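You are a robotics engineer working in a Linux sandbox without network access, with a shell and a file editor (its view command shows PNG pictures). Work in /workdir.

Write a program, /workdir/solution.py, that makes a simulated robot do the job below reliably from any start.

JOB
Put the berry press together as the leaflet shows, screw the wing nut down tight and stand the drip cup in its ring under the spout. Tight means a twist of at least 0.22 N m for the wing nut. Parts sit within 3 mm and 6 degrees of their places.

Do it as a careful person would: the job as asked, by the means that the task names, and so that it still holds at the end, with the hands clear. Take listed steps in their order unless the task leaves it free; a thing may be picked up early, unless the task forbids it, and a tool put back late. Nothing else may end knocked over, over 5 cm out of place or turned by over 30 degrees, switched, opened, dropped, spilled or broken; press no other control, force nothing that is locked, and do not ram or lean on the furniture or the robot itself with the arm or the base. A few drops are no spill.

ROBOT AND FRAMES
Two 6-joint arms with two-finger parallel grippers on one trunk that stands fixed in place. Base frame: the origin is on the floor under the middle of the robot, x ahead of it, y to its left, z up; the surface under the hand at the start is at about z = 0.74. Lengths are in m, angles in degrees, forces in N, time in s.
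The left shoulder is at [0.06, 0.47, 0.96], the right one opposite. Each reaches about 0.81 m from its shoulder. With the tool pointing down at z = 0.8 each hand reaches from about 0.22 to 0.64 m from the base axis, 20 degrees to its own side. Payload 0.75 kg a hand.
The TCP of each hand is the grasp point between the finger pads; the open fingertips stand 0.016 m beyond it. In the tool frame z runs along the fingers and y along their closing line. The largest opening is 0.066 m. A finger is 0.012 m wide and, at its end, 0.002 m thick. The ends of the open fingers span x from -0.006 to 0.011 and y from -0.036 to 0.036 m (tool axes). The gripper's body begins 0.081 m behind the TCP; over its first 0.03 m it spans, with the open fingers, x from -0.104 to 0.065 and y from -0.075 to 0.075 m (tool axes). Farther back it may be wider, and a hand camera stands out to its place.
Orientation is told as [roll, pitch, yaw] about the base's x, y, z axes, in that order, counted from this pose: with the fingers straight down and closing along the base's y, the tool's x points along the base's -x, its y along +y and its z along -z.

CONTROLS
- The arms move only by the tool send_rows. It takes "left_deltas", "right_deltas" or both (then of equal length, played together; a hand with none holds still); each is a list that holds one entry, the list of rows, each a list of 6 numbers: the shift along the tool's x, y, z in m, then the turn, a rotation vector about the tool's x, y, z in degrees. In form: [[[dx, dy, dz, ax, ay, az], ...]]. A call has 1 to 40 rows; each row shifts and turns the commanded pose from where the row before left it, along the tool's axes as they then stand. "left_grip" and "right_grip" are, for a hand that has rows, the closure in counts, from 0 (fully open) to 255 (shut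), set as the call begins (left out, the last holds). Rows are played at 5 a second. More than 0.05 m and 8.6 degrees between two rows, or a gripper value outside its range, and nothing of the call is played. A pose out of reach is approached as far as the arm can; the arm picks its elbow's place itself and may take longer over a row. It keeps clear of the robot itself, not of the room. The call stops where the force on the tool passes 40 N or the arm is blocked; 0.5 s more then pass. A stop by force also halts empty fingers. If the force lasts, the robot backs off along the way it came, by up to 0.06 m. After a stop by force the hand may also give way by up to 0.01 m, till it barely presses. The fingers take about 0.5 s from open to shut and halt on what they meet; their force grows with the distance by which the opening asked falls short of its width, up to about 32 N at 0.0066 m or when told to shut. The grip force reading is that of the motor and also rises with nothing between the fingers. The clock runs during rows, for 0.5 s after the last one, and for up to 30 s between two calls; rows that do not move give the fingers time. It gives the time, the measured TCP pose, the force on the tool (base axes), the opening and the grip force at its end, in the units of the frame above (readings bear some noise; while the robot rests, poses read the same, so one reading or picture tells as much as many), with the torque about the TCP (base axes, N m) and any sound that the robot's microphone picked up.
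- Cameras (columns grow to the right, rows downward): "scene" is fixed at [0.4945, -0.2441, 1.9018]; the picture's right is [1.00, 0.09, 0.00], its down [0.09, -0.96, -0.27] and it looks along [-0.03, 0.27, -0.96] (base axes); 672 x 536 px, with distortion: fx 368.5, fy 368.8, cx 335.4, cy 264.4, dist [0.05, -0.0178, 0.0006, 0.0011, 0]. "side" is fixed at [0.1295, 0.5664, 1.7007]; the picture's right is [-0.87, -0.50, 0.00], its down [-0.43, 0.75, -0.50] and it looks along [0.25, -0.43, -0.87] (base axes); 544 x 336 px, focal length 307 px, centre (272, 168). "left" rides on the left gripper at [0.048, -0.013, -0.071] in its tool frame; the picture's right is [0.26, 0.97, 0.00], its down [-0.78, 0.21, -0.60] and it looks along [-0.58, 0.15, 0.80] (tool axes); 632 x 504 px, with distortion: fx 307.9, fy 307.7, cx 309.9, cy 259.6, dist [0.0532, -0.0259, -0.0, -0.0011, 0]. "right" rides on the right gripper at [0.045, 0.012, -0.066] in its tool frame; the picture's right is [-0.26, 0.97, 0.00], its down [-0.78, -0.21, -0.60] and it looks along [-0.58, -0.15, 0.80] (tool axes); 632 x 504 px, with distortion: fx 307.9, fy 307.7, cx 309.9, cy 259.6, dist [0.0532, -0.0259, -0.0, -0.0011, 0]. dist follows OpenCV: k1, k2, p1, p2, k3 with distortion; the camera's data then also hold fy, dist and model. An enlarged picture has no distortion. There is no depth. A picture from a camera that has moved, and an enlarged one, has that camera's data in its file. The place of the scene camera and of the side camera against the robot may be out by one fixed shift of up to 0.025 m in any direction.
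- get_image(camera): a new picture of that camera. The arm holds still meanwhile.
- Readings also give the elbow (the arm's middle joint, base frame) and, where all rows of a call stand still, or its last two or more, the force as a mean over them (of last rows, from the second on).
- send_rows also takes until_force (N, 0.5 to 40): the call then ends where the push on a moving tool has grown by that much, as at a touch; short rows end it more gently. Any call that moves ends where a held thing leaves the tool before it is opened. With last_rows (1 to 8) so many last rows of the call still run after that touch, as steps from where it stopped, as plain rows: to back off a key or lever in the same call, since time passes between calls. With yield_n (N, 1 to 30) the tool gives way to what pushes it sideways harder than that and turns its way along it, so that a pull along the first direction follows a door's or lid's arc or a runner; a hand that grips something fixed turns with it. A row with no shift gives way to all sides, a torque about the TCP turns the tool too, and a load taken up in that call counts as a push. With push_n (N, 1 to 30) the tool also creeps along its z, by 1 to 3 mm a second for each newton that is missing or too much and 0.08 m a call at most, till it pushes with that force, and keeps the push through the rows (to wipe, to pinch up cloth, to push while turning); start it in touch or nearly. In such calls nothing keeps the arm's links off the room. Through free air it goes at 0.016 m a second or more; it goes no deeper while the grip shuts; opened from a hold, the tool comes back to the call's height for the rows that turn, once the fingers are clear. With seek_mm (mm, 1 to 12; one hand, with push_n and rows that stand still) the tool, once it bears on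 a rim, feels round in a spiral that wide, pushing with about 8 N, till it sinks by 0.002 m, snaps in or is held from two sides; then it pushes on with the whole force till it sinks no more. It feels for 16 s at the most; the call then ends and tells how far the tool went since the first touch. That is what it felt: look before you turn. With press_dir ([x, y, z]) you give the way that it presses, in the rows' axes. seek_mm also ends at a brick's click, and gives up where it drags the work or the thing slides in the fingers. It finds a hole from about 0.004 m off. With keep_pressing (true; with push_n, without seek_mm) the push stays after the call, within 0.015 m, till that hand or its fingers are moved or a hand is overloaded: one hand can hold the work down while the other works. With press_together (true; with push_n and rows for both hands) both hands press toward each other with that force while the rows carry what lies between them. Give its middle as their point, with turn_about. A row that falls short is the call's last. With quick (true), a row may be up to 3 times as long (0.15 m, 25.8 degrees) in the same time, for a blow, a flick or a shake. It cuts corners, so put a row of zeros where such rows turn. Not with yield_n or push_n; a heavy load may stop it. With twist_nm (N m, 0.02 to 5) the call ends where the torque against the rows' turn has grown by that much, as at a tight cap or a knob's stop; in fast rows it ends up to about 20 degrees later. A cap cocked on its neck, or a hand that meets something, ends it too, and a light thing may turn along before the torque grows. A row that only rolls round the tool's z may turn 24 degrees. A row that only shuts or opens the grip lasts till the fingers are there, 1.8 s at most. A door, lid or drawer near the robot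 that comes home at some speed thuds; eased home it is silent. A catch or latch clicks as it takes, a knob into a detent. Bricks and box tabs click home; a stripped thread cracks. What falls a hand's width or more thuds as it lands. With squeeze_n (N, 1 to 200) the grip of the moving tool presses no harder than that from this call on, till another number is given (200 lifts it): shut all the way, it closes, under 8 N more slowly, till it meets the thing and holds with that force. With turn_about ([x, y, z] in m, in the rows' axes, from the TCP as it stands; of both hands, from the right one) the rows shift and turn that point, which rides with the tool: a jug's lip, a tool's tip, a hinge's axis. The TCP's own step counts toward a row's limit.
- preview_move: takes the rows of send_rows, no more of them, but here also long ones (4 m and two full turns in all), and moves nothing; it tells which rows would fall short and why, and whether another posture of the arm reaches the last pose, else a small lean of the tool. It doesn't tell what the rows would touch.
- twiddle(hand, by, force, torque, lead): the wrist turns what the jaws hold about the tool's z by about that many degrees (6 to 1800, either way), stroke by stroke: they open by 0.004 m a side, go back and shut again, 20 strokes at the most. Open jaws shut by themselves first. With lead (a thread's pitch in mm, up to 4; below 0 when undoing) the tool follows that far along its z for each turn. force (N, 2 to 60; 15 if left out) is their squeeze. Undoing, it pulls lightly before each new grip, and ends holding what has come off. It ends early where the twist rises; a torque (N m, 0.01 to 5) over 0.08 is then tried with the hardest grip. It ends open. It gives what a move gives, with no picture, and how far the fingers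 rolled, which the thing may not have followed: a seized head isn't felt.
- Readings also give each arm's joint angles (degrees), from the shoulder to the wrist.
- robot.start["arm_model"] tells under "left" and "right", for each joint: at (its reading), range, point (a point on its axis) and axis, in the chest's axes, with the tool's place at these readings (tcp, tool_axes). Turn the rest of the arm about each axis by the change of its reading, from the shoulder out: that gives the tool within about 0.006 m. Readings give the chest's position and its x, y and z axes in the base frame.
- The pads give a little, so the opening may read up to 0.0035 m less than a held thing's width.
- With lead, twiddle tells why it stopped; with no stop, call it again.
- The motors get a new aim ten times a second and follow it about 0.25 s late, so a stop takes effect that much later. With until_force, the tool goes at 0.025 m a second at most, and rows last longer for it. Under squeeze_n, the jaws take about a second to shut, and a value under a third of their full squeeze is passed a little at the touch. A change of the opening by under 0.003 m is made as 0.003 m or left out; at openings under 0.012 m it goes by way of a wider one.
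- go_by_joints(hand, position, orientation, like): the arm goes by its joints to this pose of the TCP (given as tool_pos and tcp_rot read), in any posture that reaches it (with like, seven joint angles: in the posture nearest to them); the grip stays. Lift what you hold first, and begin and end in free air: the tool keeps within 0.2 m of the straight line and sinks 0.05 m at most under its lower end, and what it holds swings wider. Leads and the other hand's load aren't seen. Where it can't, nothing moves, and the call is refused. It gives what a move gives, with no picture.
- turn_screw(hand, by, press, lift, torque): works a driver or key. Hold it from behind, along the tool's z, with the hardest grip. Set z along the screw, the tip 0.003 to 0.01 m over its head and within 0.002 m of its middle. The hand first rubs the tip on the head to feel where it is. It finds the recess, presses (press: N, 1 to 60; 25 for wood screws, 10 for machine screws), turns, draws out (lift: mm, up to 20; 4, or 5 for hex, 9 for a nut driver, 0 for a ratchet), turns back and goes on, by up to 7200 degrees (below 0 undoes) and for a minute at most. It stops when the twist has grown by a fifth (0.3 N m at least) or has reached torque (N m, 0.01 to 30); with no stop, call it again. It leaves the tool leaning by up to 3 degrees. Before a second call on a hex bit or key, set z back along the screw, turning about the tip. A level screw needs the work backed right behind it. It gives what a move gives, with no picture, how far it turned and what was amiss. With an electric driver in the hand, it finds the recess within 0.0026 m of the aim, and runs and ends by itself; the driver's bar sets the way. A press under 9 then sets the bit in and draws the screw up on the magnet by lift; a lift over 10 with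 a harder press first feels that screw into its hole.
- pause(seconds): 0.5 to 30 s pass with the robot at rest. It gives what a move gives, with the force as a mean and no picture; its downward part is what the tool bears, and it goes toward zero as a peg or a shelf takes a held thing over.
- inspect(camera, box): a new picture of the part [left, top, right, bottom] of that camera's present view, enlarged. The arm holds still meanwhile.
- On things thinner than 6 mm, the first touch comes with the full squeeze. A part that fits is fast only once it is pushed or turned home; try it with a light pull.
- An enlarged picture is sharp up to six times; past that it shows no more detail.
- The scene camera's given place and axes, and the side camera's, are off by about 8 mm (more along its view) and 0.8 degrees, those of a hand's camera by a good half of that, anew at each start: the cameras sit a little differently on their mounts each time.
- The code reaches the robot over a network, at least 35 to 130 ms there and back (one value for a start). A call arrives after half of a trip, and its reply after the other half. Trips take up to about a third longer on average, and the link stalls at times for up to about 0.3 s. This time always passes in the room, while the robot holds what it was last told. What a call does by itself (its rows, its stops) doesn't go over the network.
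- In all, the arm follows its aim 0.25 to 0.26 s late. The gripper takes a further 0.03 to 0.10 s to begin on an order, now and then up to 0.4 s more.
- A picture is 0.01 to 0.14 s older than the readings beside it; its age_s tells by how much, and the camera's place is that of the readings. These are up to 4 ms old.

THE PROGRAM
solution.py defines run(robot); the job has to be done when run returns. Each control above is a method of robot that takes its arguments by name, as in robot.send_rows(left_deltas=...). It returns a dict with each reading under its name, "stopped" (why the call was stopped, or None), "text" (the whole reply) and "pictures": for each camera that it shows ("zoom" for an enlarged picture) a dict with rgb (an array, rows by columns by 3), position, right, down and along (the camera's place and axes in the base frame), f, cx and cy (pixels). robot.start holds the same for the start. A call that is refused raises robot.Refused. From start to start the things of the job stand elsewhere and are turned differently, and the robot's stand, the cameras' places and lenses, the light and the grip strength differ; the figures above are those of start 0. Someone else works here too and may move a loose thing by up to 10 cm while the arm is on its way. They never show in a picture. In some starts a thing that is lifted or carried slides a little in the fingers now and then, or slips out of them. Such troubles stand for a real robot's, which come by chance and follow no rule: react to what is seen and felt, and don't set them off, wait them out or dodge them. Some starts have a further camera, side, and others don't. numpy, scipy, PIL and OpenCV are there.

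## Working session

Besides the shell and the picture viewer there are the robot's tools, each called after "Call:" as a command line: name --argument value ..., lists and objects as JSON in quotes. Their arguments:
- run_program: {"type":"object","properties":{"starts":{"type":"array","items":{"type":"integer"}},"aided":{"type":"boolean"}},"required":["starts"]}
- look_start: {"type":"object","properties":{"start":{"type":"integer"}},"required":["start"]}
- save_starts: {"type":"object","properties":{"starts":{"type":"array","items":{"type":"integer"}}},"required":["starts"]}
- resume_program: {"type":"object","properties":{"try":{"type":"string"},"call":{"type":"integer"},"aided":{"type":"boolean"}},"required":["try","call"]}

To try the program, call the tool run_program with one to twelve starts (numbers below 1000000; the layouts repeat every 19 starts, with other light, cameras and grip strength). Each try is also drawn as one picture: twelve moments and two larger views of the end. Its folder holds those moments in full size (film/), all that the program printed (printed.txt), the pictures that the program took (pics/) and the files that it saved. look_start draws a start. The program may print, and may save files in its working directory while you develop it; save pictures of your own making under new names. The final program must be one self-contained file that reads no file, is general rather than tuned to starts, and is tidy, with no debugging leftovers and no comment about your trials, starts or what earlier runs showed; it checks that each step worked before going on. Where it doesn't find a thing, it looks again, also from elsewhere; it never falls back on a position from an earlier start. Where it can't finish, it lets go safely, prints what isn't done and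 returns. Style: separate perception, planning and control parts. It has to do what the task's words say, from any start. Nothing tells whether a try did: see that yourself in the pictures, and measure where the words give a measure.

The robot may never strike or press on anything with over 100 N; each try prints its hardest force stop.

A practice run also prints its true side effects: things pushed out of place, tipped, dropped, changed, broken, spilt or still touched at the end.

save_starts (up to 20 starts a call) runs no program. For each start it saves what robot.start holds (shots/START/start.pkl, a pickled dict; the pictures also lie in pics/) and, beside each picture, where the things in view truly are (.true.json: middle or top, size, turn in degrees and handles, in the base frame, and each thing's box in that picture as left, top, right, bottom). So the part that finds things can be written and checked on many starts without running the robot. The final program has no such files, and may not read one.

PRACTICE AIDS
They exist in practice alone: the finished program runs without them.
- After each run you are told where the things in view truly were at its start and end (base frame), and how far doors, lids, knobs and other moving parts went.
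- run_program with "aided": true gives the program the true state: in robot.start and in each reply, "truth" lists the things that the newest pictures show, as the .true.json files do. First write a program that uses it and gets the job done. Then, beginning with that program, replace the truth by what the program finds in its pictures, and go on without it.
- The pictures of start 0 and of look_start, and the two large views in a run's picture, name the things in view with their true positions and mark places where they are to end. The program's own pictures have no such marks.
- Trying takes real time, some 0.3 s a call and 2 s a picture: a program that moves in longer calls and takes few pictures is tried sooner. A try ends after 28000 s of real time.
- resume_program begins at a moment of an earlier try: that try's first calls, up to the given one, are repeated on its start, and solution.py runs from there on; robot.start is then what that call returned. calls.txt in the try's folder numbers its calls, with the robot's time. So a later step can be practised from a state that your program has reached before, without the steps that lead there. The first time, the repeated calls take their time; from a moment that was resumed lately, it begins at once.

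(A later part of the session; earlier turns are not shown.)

```bash
cd /workdir; cat src/37_detect.py src/38_eyes.py
```

```text
ON_TABLE = spread((5 * MM, 5 * MM, 1 * MM), (0.1 * DEG, 0.1 * DEG, 2 * DEG))


def press_guesses(view):
    """Rough poses of the press, from the largest red patches in a view."""
    mask = cv2.morphologyEx(np.uint8(view.colour_map("red") > 0.5), cv2.MORPH_OPEN, np.ones((5, 5)))
    _, _, stats, middles = cv2.connectedComponentsWithStats(mask)
    for k in np.argsort(-stats[1:, 4])[:2] + 1:
        place = view.at_height(middles[k], TABLE_Z + DISH_FLOOR)[0] - DISH_FLOOR * Z
        poses = [upright(place, yaw * DEG) for yaw in range(0, 360, 6)]
        for _, T in slide_search(view, PRESS, poses, 25 * MM, resolution=400)[:1]:
            yield T


def find_press(view, others=()):
    """A first calibration from the press in the overhead view, or None. Other views may show where to look."""
    for source in (view, *others):
        for T in press_guesses(source):
            calibration = Calibration(view.T, T)
            fit = refine(view, PRESS, T, calibration.doubt(None, T), reach=10 if source is view else 30)
            if fit.quality > (0.55 if source is view else 0.45):
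                calibration.learn(None, fit, T)
                return calibration
    return None


def find_fixtures(view, world):
    """Finds the two trays beside the press and the leaflet behind it. The trays level the scene camera."""
    calibration, found = world.calibration, []
    for shape, places in ((RACK, [(-0.3, 0)]), (TRAY, [(0.33, 0)]), (LEAFLET, [(x, 0.27) for x in (-0.22, 0, 0.22)])):
        view.T, hits = calibration.scene, []
        for x, y in places:
            poses = [world.press @ upright([x, y, 0], yaw * DEG) for yaw in range(-21, 22, 3)]
            hits += slide_search(view, shape, poses, 130 * MM, resolution=300)[:1]
        for _, T in sorted(hits, key=lambda pair: -pair[0])[:1]:
            fit = refine(view, shape, T, calibration.doubt(None, T, ON_TABLE), reach=14)
            if fit.quality > 0.45:
                found.append((shape, inverse(view.T) @ fit.T))
                if shape is not LEAFLET:
                    calibration.learn(None, fit, T, ON_TABLE)
    view.T = calibration.scene
    for shape, seen in found:
        T = view.T @ seen
        world.fixtures.append(Item(shape, upright([*T[:2, 3], TABLE_Z], heading(T))))


def bare_table(view, world):
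    """Points of the smooth grey surface that reaches in between the things, kept well inside its edges."""
    log = np.log(cv2.resize(view.rgb, None, fx=0.25, fy=0.25, interpolation=cv2.INTER_AREA) + 0.03)
    rough = cv2.morphologyEx(log, cv2.MORPH_GRADIENT, np.ones((3, 3))).max(2)
    plain = (np.abs(np.diff(log, axis=2)).max(2) < 0.08) & (np.abs(log[..., 1]) < 0.5) & (rough < 0.06)
    _, labels = cv2.connectedComponents(cv2.erode(np.uint8(plain), np.ones((2, 2))), connectivity=4)
    cells = np.argwhere(cv2.erode(np.uint8(plain), np.ones((7, 7))))[::5]
    points, labels = view.at_height(4.0 * cells[:, ::-1], TABLE_Z), labels[tuple(cells.T)]
    return points[np.isin(labels, labels[world.on_table(points, -20 * MM)]), :2]


def fit_resting(view, world, kind, T, others, worth):
    """Refines a rough pose of a part on the table, and rates how well it explains the picture."""
    lying = T[2, 2] < 0.9
    for again in range(2):
        start = world.rest(kind, T, view.eye)
        slope = 7 * DEG if lying else 1 * DEG + 0.3 * angle_between(start[:3, 2], Z)
        cov = spread_about(start, start[:3, 3] if lying else apply(start, kind.shape.middle),
                           spread((3 * MM, 3 * MM, 1.5 * MM), (slope, slope, 6 * DEG)))
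        fit = refine(view, kind.shape, start, cov, others)
        T = fit.T
        if fit.merit < 0.35:
            break
        if kind is HOOP and not again:
            turns = [T @ upright((0, 0, 0), yaw * DEG) for yaw in range(0, 180, 3)]
            T = slide_search(view, LUGS, turns, 0, resolution=1000)[0][1]
    contour = Contour(view, kind.shape, fit.T, others, 100)
    if len(contour) < 12:
        return Fit(T, cov)
    fit.merit *= min(1.0, 0.15 + view.sample(worth, (contour.pixels - 3 * contour.normals)[None]).mean())
    if kind is STAVE:
        beyond = (contour.pixels + 4 * contour.normals)[None]
        outside = view.sample(np.uint8(view.outline(kind.shape, fit.T)), beyond) == 0
        spill = view.sample(view.colour_map(kind.colour), beyond) * (view.sample(worth, beyond) > 0.9)
        fit.merit *= 1 - 0.6 * spill[outside].sum() / (outside.sum() + 1)
        if 0.12 < fit.T[2, 2] < 0.9 and not world.props_up(kind, fit.T):
            fit.merit *= 0.8
    inside = np.min([item.distance(apply(fit.T, kind.points)) for item in world.items()], axis=0)
    inside = (inside < -1.5 * MM) & (apply(fit.T, kind.points)[:, 2] > TABLE_Z + 10 * MM)
    fit.merit *= 1 - min(0.5, 2 * inside.mean())
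    middle = apply(fit.T, kind.shape.middle)
    fit.merit *= 0.8 ** sum(item.kind is kind and np.linalg.norm(item.middle - middle) < 25 * MM
                            for item in world.letdowns)
    return fit


def unexplained(view, world, kind):
    """For each pixel, from 0 to 1, how far it may belong to a part of a kind that is yet to be found."""
    worth = np.ones((view.height, view.width), np.float32)
    worth[view.outline(PRESS_BULK, world.press)] = 0.65 if kind.colour == "wood" else 1.0
    worth[view.outline(PRESS_BODY, world.press)] = 0.45
    for item in world.items():
        if item.kind or item.shape is LEAFLET:
            worth[view.outline(item.shape, item.T)] = 0.0 if item.kind is kind else 0.45
    return worth


def detect(view, world, kind, lying=False, least=0.5):
    """Adds to the world the parts of a kind that it lacks and that the view shows."""
    worth = unexplained(view, world, kind)
    cell = float(np.clip(4 * MM * (view.eye[2] - TABLE_Z) / kind.height, 25 * MM, 110 * MM))
    cells = [np.array([x, y, TABLE_Z]) for x in np.arange(0.16 + cell, 0.8 + cell, 1.8 * cell)
             for y in np.arange(-0.8 + cell, 0.8 + cell, 1.8 * cell)]
    hunches = {}
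    while world.lacks(kind):
        others, fresh = world.sights(), cv2.integral(view.colour_map(kind.colour) * (worth > 0.5))
        for k, place in enumerate(cells):
            if k not in hunches:
                hunches[k] = [fit_resting(view, world, kind, T, others, worth)
                              for T in rough_poses(view, kind, place, cell, lying, worth, fresh)]
        best = best_of(itertools.chain(*hunches.values()))
        if best is None or best.merit < least:
            return
        part = Item(kind.shape, best.T, kind)
        part.merit = best.merit  #D
        world.parts.append(part)
        worth[view.outline(part.shape, part.T)] = 0
        hunches = {k: fits for k, fits in hunches.items()
                   if all(np.linalg.norm(apply(fit.T, kind.shape.middle) - part.middle) > 55 * MM for fit in fits)}


def rough_poses(view, kind, place, cell, lying, worth, fresh):
    """Likely poses of a kind near a place. fresh sums up the unexplained pixels of its colour."""
    middle = place + Z * kind.height / 2
    pixel, scale = view.project(middle), view.scale(middle)
    (u0, v0), (u1, v1) = (np.clip(pixel + side * cell * scale, 0, (view.width, view.height)).astype(int)
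                          for side in (-1, 1))
    if view.depth(middle) < 0.05 or fresh[v1, u1] - fresh[v0, u1] - fresh[v1, u0] + fresh[v0, u0] < 1e-4 * scale ** 2:
        return []
    found = []
    for postures in kind.postures if lying else kind.postures[:1]:
        poses = [frame(place - R @ kind.shape.middle * [1, 1, 0] + Z * (4 * MM - (kind.shape.corners @ R[2]).min()), R)
                 for R in postures]
        found += slide_search(view, kind.shape, poses, cell, worth=worth)[:3 if kind is STAVE else 1]
    bar = max([0.25] + [0.75 * score for score, _ in found])
    return [T for score, T in found if score > bar]


def detect_all(view, world):
    """Looks for all missing parts that are plain to see."""
    for kind in KINDS:
        detect(view, world, kind, least=0.66 if kind is STAVE else 0.5)
    detect(view, world, STAVE, lying=True, least=0.6)
# Swivels between the fingers, and slides along its own axis, at which a held part is looked for.
HELD_MOVES = np.array([*itertools.product(range(-96, 97, 8), [0]),
                       *itertools.product(range(-16, 17, 8), range(-28, 29, 8))]) * [DEG, MM]


class Eyes:
    """Takes pictures and keeps the world up to date."""

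    def __init__(self, robot):
        self.robot, self.world = robot, None
        self.tints = {hand: white_point(robot.start["pictures"][hand]["rgb"]) for hand in HANDS}
        self.scene_used, self.blind = None, {}

    def overhead(self):
        """A sharp view of the whole table, joined from enlarged pictures of the scene camera."""
        wide = self.robot.get_image(camera="scene")["pictures"]["scene"]
        whole = View(wide, 1)
        pixels = whole.project(np.array(list(itertools.product((0.18, 0.84), (-0.8, 0.8), (TABLE_Z, TABLE_Z + 0.08)))))
        full = np.array([whole.width, whole.height])
        size = full // 3.5
        low, high = np.clip(pixels.min(0), 0, full - size), np.clip(pixels.max(0), size, full)
        counts = np.ceil((high - low - 8) / (size - 8)).astype(int)
        corners = itertools.product(*(np.linspace(low[k], high[k] - size[k], counts[k]) for k in range(2)))
        tiles = [self.robot.inspect(camera="scene", box=[int(value) for value in (*corner, *(corner + size))])
                 ["pictures"]["zoom"] for corner in np.floor(list(corners))]
        picture = overhead_picture(wide, tiles)
        return View(picture, white_point(picture["rgb"][250:750, 400:1700]))

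    def survey(self, wanted=None):
        """Finds the press and the fixtures at first, and every time the parts that are not yet in place.

        If no part of a wanted kind is plain to see, one of an odd colour or a doubtful one will do.
        """
        view = self.overhead()
        if self.world is None:
            pictures = [picture for name, picture in self.robot.start["pictures"].items() if name != "scene"]
            calibration = find_press(view, [View(picture, white_point(picture["rgb"])) for picture in pictures])
            if calibration is None:
                raise Trouble("the press is not to be seen")
            self.world = World(calibration)
        if not self.world.fixtures:
            find_fixtures(view, self.world)
        view.T = self.world.calibration.scene
        earlier = [part for part in self.world.parts if not part.placed]
        self.world.parts = [part for part in self.world.parts if part.placed]
        if self.scene_used is not None:
            self.follow_press(view)
        detect_all(view, self.world)
        log("recall", len(self.world.parts), [k.name for k in KINDS if self.world.lacks(k)])  #D
        self.world.recall(earlier)
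        for look, least in ((view, 0.5), (view.lenient(), 0.58), (view, 0.42)):
            if wanted is not None and not self.world.loose(wanted):
                detect(look, self.world, wanted, lying=True, least=least)
        if self.scene_used is None:
            self.world.note_extent()
            self.world.note_extent(bare_table(view, self.world))
        self.scene_used = view.T
        log("survey", [(part.kind.name[:6], round(float(part.merit), 2)) for part in self.world.parts if not part.placed and part.merit < 0.7], len(self.world.parts))  #D
        snap("survey", view, [(item.shape, item.T) for item in self.world.fixtures + self.world.parts])  #D

    def search(self, arm, kind):
        """Looks for a kind of part with a hand's camera."""
        view = self.hand_view(arm)
        view.usable = ~self.blind[arm.name]
        for look in (view, view.lenient()):
            if not self.world.loose(kind):
                detect(look, self.world, kind, lying=True, least=0.6)
        snap("search", view, [(item.shape, item.T) for item in self.world.loose(kind)])  #D

    def follow_press(self, view):
        """Finds the press again in an overhead view, as it may have been pushed."""
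        T, others = self.world.press, self.world.sights([self.world.press_item])
        poses = [T @ upright((0, 0, 0), yaw * DEG) for yaw in range(-15, 16, 3)]
        cov = spread((10 * MM, 10 * MM, 0.1 * MM), (0.02 * DEG, 0.02 * DEG, 5 * DEG))
        for _, start in slide_search(view, PRESS, poses, 45 * MM, resolution=400)[:1]:
            fit = refine(view, PRESS, T, cov, others, start, reach=10)
            step = step_between(T, fit.T)
            log("follow", round(fit.quality, 2), rs(step))  #D
            if fit.quality > 0.55 and (np.linalg.norm(step[:3]) > 2 * MM or abs(step[5]) > 1 * DEG):
                self.world.move_press(fit.T)

    def settle_survey(self):
        """Moves what the survey found by what has since been learnt of the scene camera's place."""
        change = self.world.calibration.scene @ inverse(self.scene_used)
        for item in self.world.fixtures + self.world.parts:
            shift = apply(change, item.T[:3, 3]) - item.T[:3, 3]
            item.T = moved(item.T, np.r_[shift[:2], 0, 0, 0, heading(change)])
        self.world.extent = apply(change, np.insert(self.world.extent, 2, TABLE_Z, axis=1))[:, :2]

    def hand_view(self, arm):
        picture = self.robot.get_image(camera=arm.name)["pictures"][arm.name]
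        DBG["pic"] = picture  #D
        return View(picture, exposed_white(picture["rgb"], self.tints[arm.name]), arm.pose @ arm.camera)

    def hiding(self, arm, without=()):
        """What may hide something from a hand's camera."""
        own = [(fingers(round(arm.opening / MM)), arm.pose)]
        if arm.held is not None and arm.held not in without:
            own.append((arm.held.shape, arm.held_pose))
        return own + self.world.sights([*without, arm.held])

    def learn_mount(self, arm, views):
        """Corrects the place of a hand's camera by the outline of the open fingers, which are dark in all views."""
        level = np.clip(np.max([view.rgb.mean(2) for view in views], axis=0), 0.33, 0.75) - 0.25
        self.blind[arm.name] = cv2.dilate(np.uint8(level < 0.2), np.ones((9, 9))) > 0
        view = copy.copy(views[0])
        view.rgb, view.T = np.dstack([level] * 3), arm.camera
        cov = spread_about(np.eye(4), view.eye, spread((5 * MM, 5 * MM, 8 * MM), 0.5 * DEG, view.T[:3, :3]))
        shape, fit = fingers(round(arm.opening / MM)), Fit(np.eye(4), cov)
        for reach in (30, 30, 12):
            fit = refine(view, shape, np.eye(4), cov, start=fit.T, reach=reach)
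        log("mount", arm.name, round(fit.quality, 2), rs(step_between(np.eye(4), fit.T)))  #D
        if fit.quality > 0.6:
            arm.camera = inverse(fit.T) @ arm.camera

    def see_press(self, arm, view, radius=0.0):
        """The press as it appears to this arm now. A poor fit gets a second, freer try."""
        T, others = self.world.press, self.hiding(arm, [self.world.press_item])
        cov, start = self.world.calibration.doubt(arm, T), T
        if radius:
            for _, start in slide_search(view, PRESS, [T], radius, others, resolution=400):
                start = refine(view, PRESS, T, cov, others, start, reach=25).T
        fit = refine(view, PRESS, T, cov, others, start)
        if fit.quality < 0.6 and fit.seen > 0.15:
            freer = thorough_fit(view, PRESS, fit.T, spread(4 * MM, 1.2 * DEG), others, hops=4)
            log("freer", round(fit.quality, 2), round(freer.quality, 2), rs(step_between(fit.T, freer.T)))  #D
            if freer.quality > fit.quality + 0.1:
                fit = refine(view, PRESS, T, cov, others, freer.T, 4)
        log("press", round(fit.quality, 2), round(fit.seen, 2), rs(step_between(T, fit.T)), r1(fit.sigma()[:3], d=2))  #D
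        return fit

    def calibrate(self, arm, view):
        """Learns the arm's errors from a look at the press."""
        view.T = arm.pose @ arm.camera
        fit = self.see_press(arm, view, 45 * MM)
        snap("calibrate", view, [(PRESS, fit.T)], self.hiding(arm, [self.world.press_item]))  #D
        if fit.quality > 0.5:
            self.world.calibration.learn(arm, fit, self.world.press)
        return fit.quality > 0.5

    def see_item(self, arm, view, item, hops=9):
        """The best fit of a thing on the table near where it is thought to be."""
        others, fits = self.hiding(arm, [item]), []
        shift, lean, radius = (1.5 * MM, 2 * DEG, 6 * MM) if item.fresh else (4 * MM, 6 * DEG, 26 * MM)
        for guess in [self.world.levelled(item.kind, item.T)] + ([] if item.fresh else self.other_leans(item)):
            slope = 0.4 * DEG + min(lean, 0.5 * angle_between(guess[:3, 2], Z))
            own = spread_about(guess, apply(guess, item.shape.middle), spread(shift, (slope, slope, 4 * DEG)))
            cov = self.world.calibration.doubt(arm, guess, own)
            for _, start in slide_search(view, item.shape, [guess], radius, others, resolution=600):
                reach = 6 * MM * view.scale(item.middle)
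                fits.append(thorough_fit(view, item.shape, guess, cov, others, start, reach, hops))
        return best_of(fits, Fit(item.T, None))

    def other_leans(self, item):
        """Poses that the scene camera can hardly tell from the one it gave."""
        up, eye = item.T[:3, 2], self.world.calibration.scene[:3, 3]
        lean = angle_between(up, Z)
        if item.kind is None or lean < 8 * DEG:
            return []
        leans = np.array([45, 60, 75, 90]) * DEG if lean > 30 * DEG else [0.0]
        poses = [turned_about(item.T, item.middle, unit(np.cross(Z, up)) * (other - lean)) for other in leans]
        return [self.world.rest(item.kind, T, eye) for T in poses]

    def see_part(self, arm, part, neighbours=False):
        """Measures a loose part from close by, and if asked the things round it; returns the part's pose."""
        view = self.hand_view(arm)
        keep("part", raw=view.raw, pic={k:x for k,x in DBG['pic'].items() if k!='rgb'}, VT=view.T, tint=self.tints[arm.name], opening=arm.opening, pose=arm.pose, T=part.T, kind=part.kind.name, truth=DBG["truth"]) if DBG.get("keep") else 0  #D
        fit = self.see_item(arm, view, part)
        log("see", part.kind.name, round(fit.quality, 2), round(fit.seen, 2), rs(step_between(part.T, fit.T)))  #D
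        snap(f"see {fit.quality:.2f}", view, [(part.shape, fit.T)], self.hiding(arm, [part]))  #D
        if fit.merit < 0.42:
            self.world.letdowns.append(part)
            raise Trouble(f"the {part.kind.name} is not where it was")
        part.T, part.fresh = fit.T, True
        for item in self.world.fixtures + self.world.parts if neighbours else ():
            if item is not part and not item.placed and item.distance(part.middle[None])[0] < 90 * MM:
                fit = self.see_item(arm, view, item, hops=1)
                if fit.quality > 0.6 and fit.seen > (0.5 if item.kind else 0.2):
                    item.T = fit.T
        return part.T

    def see_held(self, arm, view):
        """Measures how the part sits in the fingers, where it may swivel or slide; tells whether it can be made out."""
        part, T, pad = arm.held, arm.held_pose, apply(arm.pose, PAD)
        others = self.hiding(arm, [part])
        view = view.lenient() if part.kind is HOOP else view  # The hoop mirrors the colours round it.

        def fitted(guess, shift, swing, handicap, hops=12):
            own = spread((shift, 0.7 * MM, shift), (1.5 * DEG, swing, 1.5 * DEG), arm.pose[:3, :3])
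            fit = thorough_fit(view, part.shape, guess, spread_about(guess, pad, own), others, hops=hops)
            fit.merit -= handicap
            return fit

        fit = best_of([fitted(T, 1.5 * MM, 2 * DEG, 0.0), fitted(T, 5 * MM, 9 * DEG, 0.05)])
        if fit.quality < (0.5 if part.kind is HOOP else 0.7):
            guesses = [turned_about(shifted(T, slide * T[:3, 2]), pad, angle * arm.pose[:3, 1])
                       for angle, slide in HELD_MOVES]
            far = best_of([fitted(guess, 4 * MM, 4 * DEG, 0.0, 1) for guess in guesses])
            fit = best_of([fit, fitted(far.T, 3 * MM, 3 * DEG, 0.12)])
        log("held", round(fit.quality, 2), round(fit.support, 2), rs(step_between(inverse(arm.grasp), inverse(arm.pose) @ fit.T)), r1(fit.sigma()[:3], d=2))  #D
        if fit.quality > 0.45:
            arm.grasp = inverse(fit.T) @ arm.pose
        return fit.quality > 0.45

    def see_nut(self, arm, nut, press_fits):
        """The wing nut on the spindle as it appears to this arm. It may have turned and sunk.

        Little of the press shows from so near, so its fits are gathered and the best of them counts.
        """
        view = self.hand_view(arm)
        press_fits.append(self.see_press(arm, view))
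        press, others = best_of(press_fits).T, self.hiding(arm, [nut])
        last = inverse(self.world.press) @ nut.T
        poses = [press @ upright((0, 0, last[2, 3]), heading(last) + yaw * DEG) for yaw in range(-90, 90, 5)]
        cov, fits = spread((1.2 * MM, 1.2 * MM, 4 * MM), (1 * DEG, 1 * DEG, 5 * DEG)), []
        for _, start in slide_search(view, nut.shape, poses, 4 * MM, others, resolution=900)[:3]:
            centred = frame(poses[0][:3, 3], start[:3, :3])
            fits.append(thorough_fit(view, nut.shape, centred, cov, others, start, hops=6))
        fit = best_of(fits, Fit(nut.T, cov))
        log("nut", round(fit.quality, 2), round(fit.seen, 2), rs(step_between(np.eye(4), inverse(press) @ fit.T)), round(heading(fit.T) / DEG, 1), r1(fit.sigma()[:3], d=2), true_of(NUT, nut.middle))  #D
        snap(f"nut {fit.quality:.2f}", view, [(PRESS, press), (nut.shape, fit.T)], self.hiding(arm, [nut, self.world.press_item]))  #D
        keep("nut", raw=view.raw, pic={k:x for k,x in DBG['pic'].items() if k!='rgb'}, VT=view.T, tint=self.tints[arm.name], opening=arm.opening, pose=arm.pose, T=nut.T, press=press, truth=DBG["truth"]) if DBG.get("keep") else 0  #D
        if fit.merit < 0.4:
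            raise Trouble("the wing nut is not to be seen on the spindle")
        nut.T = self.world.press @ inverse(press) @ fit.T
        return fit.T

    def see_seated(self, arm, part):
        """The seat of a built-in part as it appears to this arm, and the step from it to the part if that is seen."""
        view = self.hand_view(arm)
        press = self.see_press(arm, view)
        seat = press.T @ inverse(self.world.press) @ part.T
        cov = spread(2 * MM, 4 * DEG) if part.kind is CUP else spread(0.8 * MM, 1 * DEG)
        fit = thorough_fit(view, part.shape, seat, cov, self.hiding(arm, [part]), hops=3)
        step = step_between(seat, fit.T)
        log("seated", round(fit.quality, 2), round(fit.support, 2), round(fit.seen, 2), rs(step))  #D
        check_truth(None, part, "seated")  #D
        snap(f"seated {fit.quality:.2f}", view, [(PRESS, press.T), (part.shape, fit.T)], self.hiding(arm, [part, self.world.press_item]))  #D
        return seat, step if fit.quality > 0.45 else None
```

```bash
cd /workdir; cat src/40_goals.py; sed -n 1,300p src/42_planner.py
```

```text
# ======================================================================================
# Planning: where the parts go
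# ======================================================================================

class Goal:
    """A place for a part: its seat, and the height over the seat at which it first meets a rim.

    approach leads from free air to just over that rim, in mm along the seat's x and above the rim.
    Free spots, where a part is left only for a while, have no name.
    """

    def __init__(self, name, kind, seat, entry=0.0, approach=((0, 22), (0, 19), (0, 11))):
        self.name, self.kind, self.seat, self.entry = name, kind, seat, entry
        self.approach = [out * MM * seat[:3, 0] + (entry + up * MM) * Z for out, up in approach]
        self.in_press, self.part, self.doubtful, self.fall = name is not None, None, False, 0.0
        self.turns = WASHER.turns if kind is NUT and self.in_press else kind.turns

    def stop_short(self, fall):
        """Has the part let go that far over its place, into which it then slides by its weight."""
        rise = fall - self.fall
        self.seat, self.entry, self.fall = shifted(self.seat, rise * Z), self.entry - rise, fall
        self.approach = [shift - rise * Z for shift in self.approach]

    def way(self):
        """The displacements from its seat that the part goes through."""
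        return [frame(shift) for shift in (self.approach[0] + 8 * MM * Z, *self.approach, Z * self.entry / 2)]


class Crank:
    """The circle on which the shut fingertips push a wing of the nut round, with the tool's axes kept as they are.

    Slanted fingers meet the wing behind their tips, at the contact, and go higher where they lean over the hub.
    """

    RADIUS, LEVEL = 35 * MM, 12 * MM

    def __init__(self, hand, axes):
        self.hand, self.axes, self.slant = hand, axes, axes[:, 2] * [1, 1, 0]
        self.contact = FINGERTIP - (11 * self.slant + 4.8 * np.linalg.norm(self.slant) * Z) @ axes * MM

    def point(self, foot, angle):
        """The place of the contact at an angle round the nut, whose foot is at the given point."""
        outward = np.array([math.cos(angle), math.sin(angle), 0])
        return foot + self.RADIUS * outward + (self.LEVEL + 4.5 * MM * self.slant @ outward) * Z

    def tool(self, foot, angle):
        return frame(self.point(foot, angle) - self.axes @ self.contact, self.axes)


def free_spot(kind, seat):
    return Goal(None, kind, seat, approach=((0, 42), (0, 22), (0, 14)))


def leaflet_goals(press):
    """The steps of the leaflet, in order. The goals within one step may be met in any order."""
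    def on_spindle(name, kind, height):
        return Goal(name, kind, press @ upright((0, 0, height)), SPINDLE_TOP - height)

    pockets = [press @ upright((0, 0, 0), k * math.pi / 4) @ upright((POCKET_RADIUS, 0, DISH_FLOOR)) for k in range(8)]
    hub = DISH_FLOOR + SIEVE.height
    stack = hub + PLATE.height + SPACER.height * np.arange(3)
    return [[on_spindle("sieve disc", SIEVE, DISH_FLOOR)],
            [Goal(f"stave {k + 1}", STAVE, seat, POCKET_TOP - DISH_FLOOR, ((10, 22), (0, 19), (0, 11)))
             for k, seat in enumerate(pockets)],
            [Goal("hoop", HOOP, press @ upright((0, 0, DISH_FLOOR + SHOULDER)), STAVE.height - SHOULDER,
                  ((0, 69), (0, 19), (0, 11)))],
            [on_spindle("press plate", PLATE, hub)],
            [on_spindle("lower spacer block", SPACER, stack[0])],
            [on_spindle("upper spacer block", SPACER, stack[1])],
            [on_spindle("thrust washer", WASHER, stack[2])],
            [on_spindle("wing nut", NUT, THREAD_START)],
            [Goal("drip cup", CUP, press @ upright((RING_X, 0, RING_FLOOR)), 5 * MM, ((22, 25), (22, 7), (0, 7)))]]
# ======================================================================================
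# Planning: grasps, reach and clearance
# ======================================================================================

TRUNK = Item(Shape({None: [box((-300, 175), (-620, 620), (500, 838))]}), np.eye(4))
APPROACH = 40 * MM
GAPS = np.array([11, 7.5, 4.5]) * MM
NEVER = np.inf
RELAY_COST = 1.5
HOOK_DEPTH = 5 * MM
HOISTED_Z = TABLE_Z + 0.35
STROKE = 40 * DEG


def posture_cost(kin, tools):
    """How awkward it is for an arm to take these poses; NEVER where it cannot."""
    q = kin.solve(tools)
    fold, roll, pitch = (q[..., 2] - kin.bend) / DEG, np.abs(q[..., 3]) / DEG, q[..., 4] / DEG
    able = (kin.margin(q) > 3.5 * DEG) & (fold > 18) & (fold < 138) & (roll < 125) & (pitch > 14)
    cost = (np.maximum(50 - fold, 0) / 28) ** 2 + (np.maximum(35 - pitch, 0) / 25) ** 2 + 0.3 * (roll / 90) ** 2
    return np.where(able, cost, NEVER)


def flips(kin, tools):
    """Whether a joint has to swing round between poses that lie close together."""
    return np.abs(np.diff(kin.solve(tools), axis=0)).max() > 60 * DEG


def backed(tool, distance):
    return shifted(tool, -distance * tool[:3, 2])


def clearance(points, radii, items, floor=TABLE_Z, enough=40 * MM):
    """The least gap between the balls and the items or the table, for each row of balls."""
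    gaps = np.minimum(points[..., 2] - radii - floor, enough)
    radii = np.broadcast_to(radii, gaps.shape)
    for item in items:
        near = np.linalg.norm(points - item.middle, axis=-1) < item.shape.radius + radii + enough
        if near.any():
            gaps[near] = np.minimum(gaps[near], item.distance(points[near]) - radii[near])
    return gaps.min(-1)


def hand_at(tools, opening):
    """The hand's balls at each of the poses."""
    middles, radii = hand_balls(round(min(opening, FULL_OPENING) / MM))
    return np.array([apply(T, middles) for T in tools]), radii


def arm_at(kin, tools, opening):
    """The balls of the hand and the forearm at each of the poses."""
    points, radii = hand_at(tools, opening)
    forearms = [np.linspace(*kin.chain(q)[1][2:4], 7)[1:-1] for q in kin.solve(np.array(tools))]
    return np.concatenate([points, forearms], axis=1), np.r_[radii, np.full(5, FOREARM_RADIUS)]


def crowding(kin, tools, opening, items):
    """Cost of the arm's nearness to things at the poses. It may come close to what is under the fingertips."""
    points, radii = arm_at(kin, tools, opening)
    points = np.array([points, points + 4.5 * MM * Z]).reshape(2, -1, 3)
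    touch, gap = clearance(points, np.tile(radii, len(tools)), items, enough=10 * MM)
    if touch < 0.4 * MM or gap < 1.2 * MM:
        return NEVER
    return (max(5 * MM - gap, 0) / (3 * MM)) ** 2 + (10 * MM - gap) / (16 * MM)


class Grasps:
    """Ways to hold a part: poses of the tool in the part's frame, widths and costs."""

    def __init__(self, rows):
        self.tools, self.widths, self.costs = map(np.array, zip(*rows))


@functools.lru_cache(maxsize=None)
def grasps_of(kind, firm=False):
    """Each pinch of a kind of part, with the tool tilted about the line along which it closes."""
    rows, body = [], Item(kind.shape, np.eye(4))
    tilts = np.arange(-135, 136, 7.5) if kind is STAVE else np.arange(-60, 61, 5)
    for (point, closing, width, cost), tilt in itertools.product(FIRM_PINCHES if firm else kind.pinches, tilts * DEG):
        across = turn(Z * (closing or 0) * DEG) @ X
        ahead = turn(across * tilt) @ -Z
        R, pad = np.c_[np.cross(across, ahead), across, ahead], np.array(point) * MM
        pad[2] = max(pad[2], (1.6 + 7 * math.cos(tilt) + 5 * abs(math.sin(tilt))) * MM)
        if kind is STAVE and closing and abs(tilt) > 25 * DEG:
            pad[0] = -3 * MM * np.sign(ahead[0])
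        tool = frame(pad - R @ PAD, R)
        if clearance(*hand_at([tool], (width + 3) * MM), [body], -NEVER)[0] > 0:
            out_of_sight = apply(inverse(tool), body.middle)[0] < -40 * MM
            rows.append((tool, width * MM, cost + 1.5 * out_of_sight))
    return Grasps(rows)


@functools.lru_cache(maxsize=None)
def touches():
    """Poses of the tool in which the lowest corner of its shut fingertips, or of an open one, is at the origin."""
    rows = []
    for bearing, tilt, roll in itertools.product(range(0, 360, 12), range(22, 56, 4), range(0, 360, 30)):
        R = turn(Z * bearing * DEG) @ turn(Y * tilt * DEG) @ turn(Z * roll * DEG) @ TOOL_DOWN
        corner = FINGERTIP - np.sign(R[2].round(3)) * [4.8 * MM, 1.7 * MM, 0]
        rows += [(frame(-R @ (corner + side * FULL_OPENING / 2 * Y), R), abs(side) * FULL_OPENING, 0.0)
                 for side in (-1, 0, 1) if side * R[2, 1] < 0.01]
    return Grasps(rows)


class Hold:
    """One way for an arm to take a part at a site or leave it there, where the part has the given pose.

    A skewed tool is turned about the vertical, so that its closing fingers swivel the part.
    Checking adds the fingers' opening, the direction in which the hand has room, and the steps of a lift or drag.
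    """

    def __init__(self, hand, site, pose, grasp, width, skew):
        self.hand, self.site, self.pose, self.grasp, self.width, self.skew = hand, site, pose, grasp, width, skew
        self.opening, self.room, self.lift, self.cost = None, None, None, NEVER

    def tool(self, pose):
        return turned_about(pose @ self.grasp, apply(pose @ self.grasp, PAD), Z * self.skew)


class Holds:
    """All holds that are within reach at some sites, each of which offers some poses of the part.

    Reach, also along the displacements in way, is reckoned at once. check(hold) adds the cost of crowding on demand.
    """

    def __init__(self, kinematics, grasps, sites, poses, way, check, skews=(0.0,)):
        self.grasps, self.sites, self.poses = grasps, sites, np.concatenate(poses)
        self.check, self.checked = check, {}
        up = np.einsum("kj,gji->kgi", self.poses[:, 2, :3], grasps.tools[:, :3, :3])
        heights = self.poses[:, 2] @ grasps.tools[:, :, 3].T - TABLE_Z
        k, g = np.nonzero((up[..., 2] < -math.cos(73 * DEG)) & ((up @ BULGES.T).min(-1) + heights > 17 * MM))
        leaning = (np.arccos(np.minimum(-up[k, g, 2], 1)) / (50 * DEG)) ** 2 * np.where(up[k, g, 0] < 0, 1.2, 0.7)
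        columns = []
        for hand, skew in itertools.product(kinematics, skews):
            tools = self.poses[k] @ grasps.tools[g]
            pads = tools[:, :3] @ np.r_[PAD, 1]
            tools[:, :3, :3] = turn(Z * skew) @ tools[:, :3, :3]
            tools[:, :3, 3] = pads - tools[:, :3, :3] @ PAD
            costs = np.zeros(len(k))
            for step in (np.eye(4), *way):
                able = costs < NEVER
                costs[able] = np.maximum(costs[able], posture_cost(kinematics[hand], step @ tools[able]))
            costs += leaning + grasps.costs[g] / 2 + abs(skew) / (25 * DEG)
            columns.append(np.c_[costs, k, 2 * g + HANDS.index(hand), np.full(len(k), skew)][costs < NEVER])
        self.cost, pose, grip, self.skew = np.concatenate(columns).T.copy()
        self.pose, self.grip = pose.astype(int), grip.astype(int)
        self.site = np.repeat(np.arange(len(sites)), [len(offer) for offer in poses])[self.pose]

    def confirm(self, n):
        """An entry as a hold, with its full cost."""
        if n not in self.checked:
            g, hand = divmod(self.grip[n], 2)
            hold = Hold(HANDS[hand], self.sites[self.site[n]], self.poses[self.pose[n]], self.grasps.tools[g],
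                        self.grasps.widths[g], self.skew[n])
            self.cost[n] += self.check(hold)
            hold.cost, self.checked[n] = self.cost[n], hold
        return self.checked[n]

    def prefer(self, tool):
        """Makes the holds dearer the more their tool is turned from the given pose, if there is one."""
        if tool is not None:
            turned = self.poses[self.pose, :3, :3] @ self.grasps.tools[self.grip // 2, :3, :3]
            self.cost += 0.5 * np.minimum(np.linalg.norm(turned - tool[:3, :3], axis=(1, 2)), 1)

    def as_takes(self):
        return self, self.site, self.grip

    def as_puts(self):
        return self, self.grip, self.site


def cheapest_chain(layers, bound=NEVER):
    """A cheap chain of one hold from each layer, with its cost, or None if there is none below the bound.

    A layer has holds, and for each the numbers that link it to the layers before and after.
    """
    if not all(len(holds.cost) for holds, _, _ in layers):
        return None, NEVER
    nodes, best = 1 + max(links.max() for _, *both in layers for links in both), (None, NEVER)
    for tries in itertools.count():
        totals, onward = [], np.zeros(nodes)
        for holds, before, after in reversed(layers):
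            totals.insert(0, holds.cost + onward[after])
            onward = np.full(nodes, NEVER)
            np.minimum.at(onward, before, totals[0])
        if onward.min() >= min(bound, best[1] - 0.2 - 0.01 * tries):
            return best
        node, entries = onward.argmin(), []
        for (holds, before, after), total in zip(layers, totals):
            entries.append((holds, np.where(before == node, total, NEVER).argmin()))
            node = after[entries[-1][1]]
        if all(holds.confirm(n).cost < NEVER for holds, n in entries[:1] + entries[:0:-1]):
            chain = [holds.confirm(n) for holds, n in entries]
            if sum(hold.cost for hold in chain) < min(bound, best[1]):
                best = chain, sum(hold.cost for hold in chain)


class Planner:
    """Plans chains of holds: take, put on a free spot, take again, and so on, and put in place.

    A firm planner is for the hoop alone, and has only those holds from which it cannot tip.
    """

    def __init__(self, world, kinematics, firm=False):
        self.world, self.kinematics, self.firm = world, kinematics, firm

    def stretched(self):
        """A planner that goes closer to the joints' limits."""
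        kinematics = {hand: kin.with_limits(-1.6 * DEG, 1.6 * DEG) for hand, kin in self.kinematics.items()}
        return Planner(self.world, kinematics, self.firm)

    def obstacles(self, without=()):
        return self.world.items(without) + [TRUNK]

    def find_room(self, hold, tool, items, gaps):
        """Chooses how far the fingers open and which way the hand comes and goes; returns the cost."""
        kin, back, best = self.kinematics[hold.hand], -tool[:3, 2], NEVER
        directions = [(0, back)] + [(0.3, unit(back + Z)), (0.5, Z)] * bool(back[2] < 0.95)
        for k, gap in enumerate(gaps + 14 * MM * abs(math.sin(hold.skew))):
            opening = min(hold.width + 2 * gap, FULL_OPENING)
            there = crowding(kin, [tool], opening, items) if 0.35 * k < best else NEVER
            for extra, direction in directions:
                tools = [shifted(tool, APPROACH * share * direction) for share in (0, 0.3, 0.65, 1.2)]
                postures = posture_cost(kin, np.array(tools))
                extra += 0.35 * k + postures.max() - min(postures.min(), 100)
                if extra + there < best:
                    cost = extra + max(there, crowding(kin, tools[1:], opening, items))
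                    if cost < best:
                        best, hold.opening, hold.room = cost, opening, direction
        return best

    def find_lift(self, hold, tool, pose, items):
        """Chooses the steps by which the part is lifted clear; returns the cost."""
        kin, points = self.kinematics[hold.hand], apply(pose, hold.site.kind.points)
        touching = min(clearance(points, 0.0, items), 1 * MM) - 1 * MM
        outward = unit((points.mean(0) - self.world.press[:3, 3]) * [1, 1, 0])
        inward = unit((kin.shoulder - points.mean(0)) * [1, 1, 0])
        firsts = (12 * MM * Z, -25 * MM * tool[:3, 2], 30 * MM * outward + 6 * MM * Z, 20 * MM * inward + 8 * MM * Z)
        for k, first in enumerate(firsts):
            hold.lift = [first, first + 25 * MM * Z, first + 55 * MM * Z]
            tools = [shifted(tool, step) for step in hold.lift]
            if (posture_cost(kin, np.array(tools)).max() < NEVER
                    and clearance(points + np.array([first / 2] + hold.lift)[:, None], 0.0, items).min() > touching
                    and crowding(kin, tools, hold.width, items) < NEVER):
                return 0.4 * k
        return NEVER

    def takes(self, parts, hands=HANDS):
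        """The holds that pick up one of the parts where it is."""
        kind, levels = parts[0].kind, {part: self.world.misfit(part.kind, part.T) * Z for part in parts}

        def check(hold):
            pose, others = shifted(hold.pose, -levels[hold.site]), self.obstacles([hold.site])
            tool = hold.tool(pose)
            swivelled = tool @ inverse(hold.grasp)
            if hold.skew and (kind is STAVE and pose[2, 2] > 0.5 and hold.width > 20 * MM
                              or clearance(apply(swivelled, kind.points) + 3 * MM * Z, 0.0, others) < 1 * MM):
                return NEVER
            cost = self.find_room(hold, tool, others + [Item(kind.shape, pose)], GAPS)
            return cost + self.find_lift(hold, tool, swivelled, others) if cost < NEVER else NEVER

        skews = np.array([0, 13, -13, 26, -26, 39, -39] if kind in (STAVE, HOOP) else [0]) * DEG
        return Holds({hand: self.kinematics[hand] for hand in hands}, grasps_of(kind, self.firm), parts,
                     [part.T @ kind.turns for part in parts], [], check, skews)

    def take_cost(self, part):
        return cheapest_chain([self.takes([part]).as_takes()])[1]

    def puts(self, goals, items, hands=HANDS, grasps=None):
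        """The holds that set a part down at one of the goals, which differ only in their seats.

        A stave that is held by the narrow edges of its tenon is too wobbly for its pocket. From a part that is
        left to fall, the fingers barely open and go straight up.
        """
        kind, way = goals[0].kind, goals[0].way()

        def check(hold):
            kin, tool = self.kinematics[hold.hand], hold.tool(hold.pose)
            wobbly = kind is STAVE and hold.width > 20 * MM and apply(hold.grasp, PAD)[2] > SHOULDER
            if wobbly and hold.site.in_press or flips(kin, np.array(way) @ tool):
                return NEVER
            if hold.site.fall:
                hold.opening, hold.room = hold.width + 4.5 * MM, Z
                return crowding(kin, np.array([np.eye(4), *way]) @ tool, hold.opening, items)
            cost = self.find_room(hold, tool, items + [Item(kind.shape, hold.pose)], GAPS[1:])
            return max(cost, crowding(kin, np.array(way) @ tool, hold.width, items)) if cost < NEVER else NEVER

        return Holds({hand: self.kinematics[hand] for hand in hands}, grasps or grasps_of(kind, self.firm), goals,
                     [goal.seat @ goal.turns for goal in goals], way, check)

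    def hardest_first(self, goals):
        """Sorts the goals of one step so that those come first which their neighbours would hinder most."""
        def hardship(goal):
            neighbours = [Item(other.kind.shape, other.seat) for other in goals if other is not goal]
            alone, among = (cheapest_chain([self.puts([goal], self.obstacles() + extra).as_puts()])[1]
                            for extra in ([], neighbours))
            return min(among, 6) + min(alone, 9)

        if len(goals) > 1:
            goals = sorted(goals, key=hardship, reverse=True)
```

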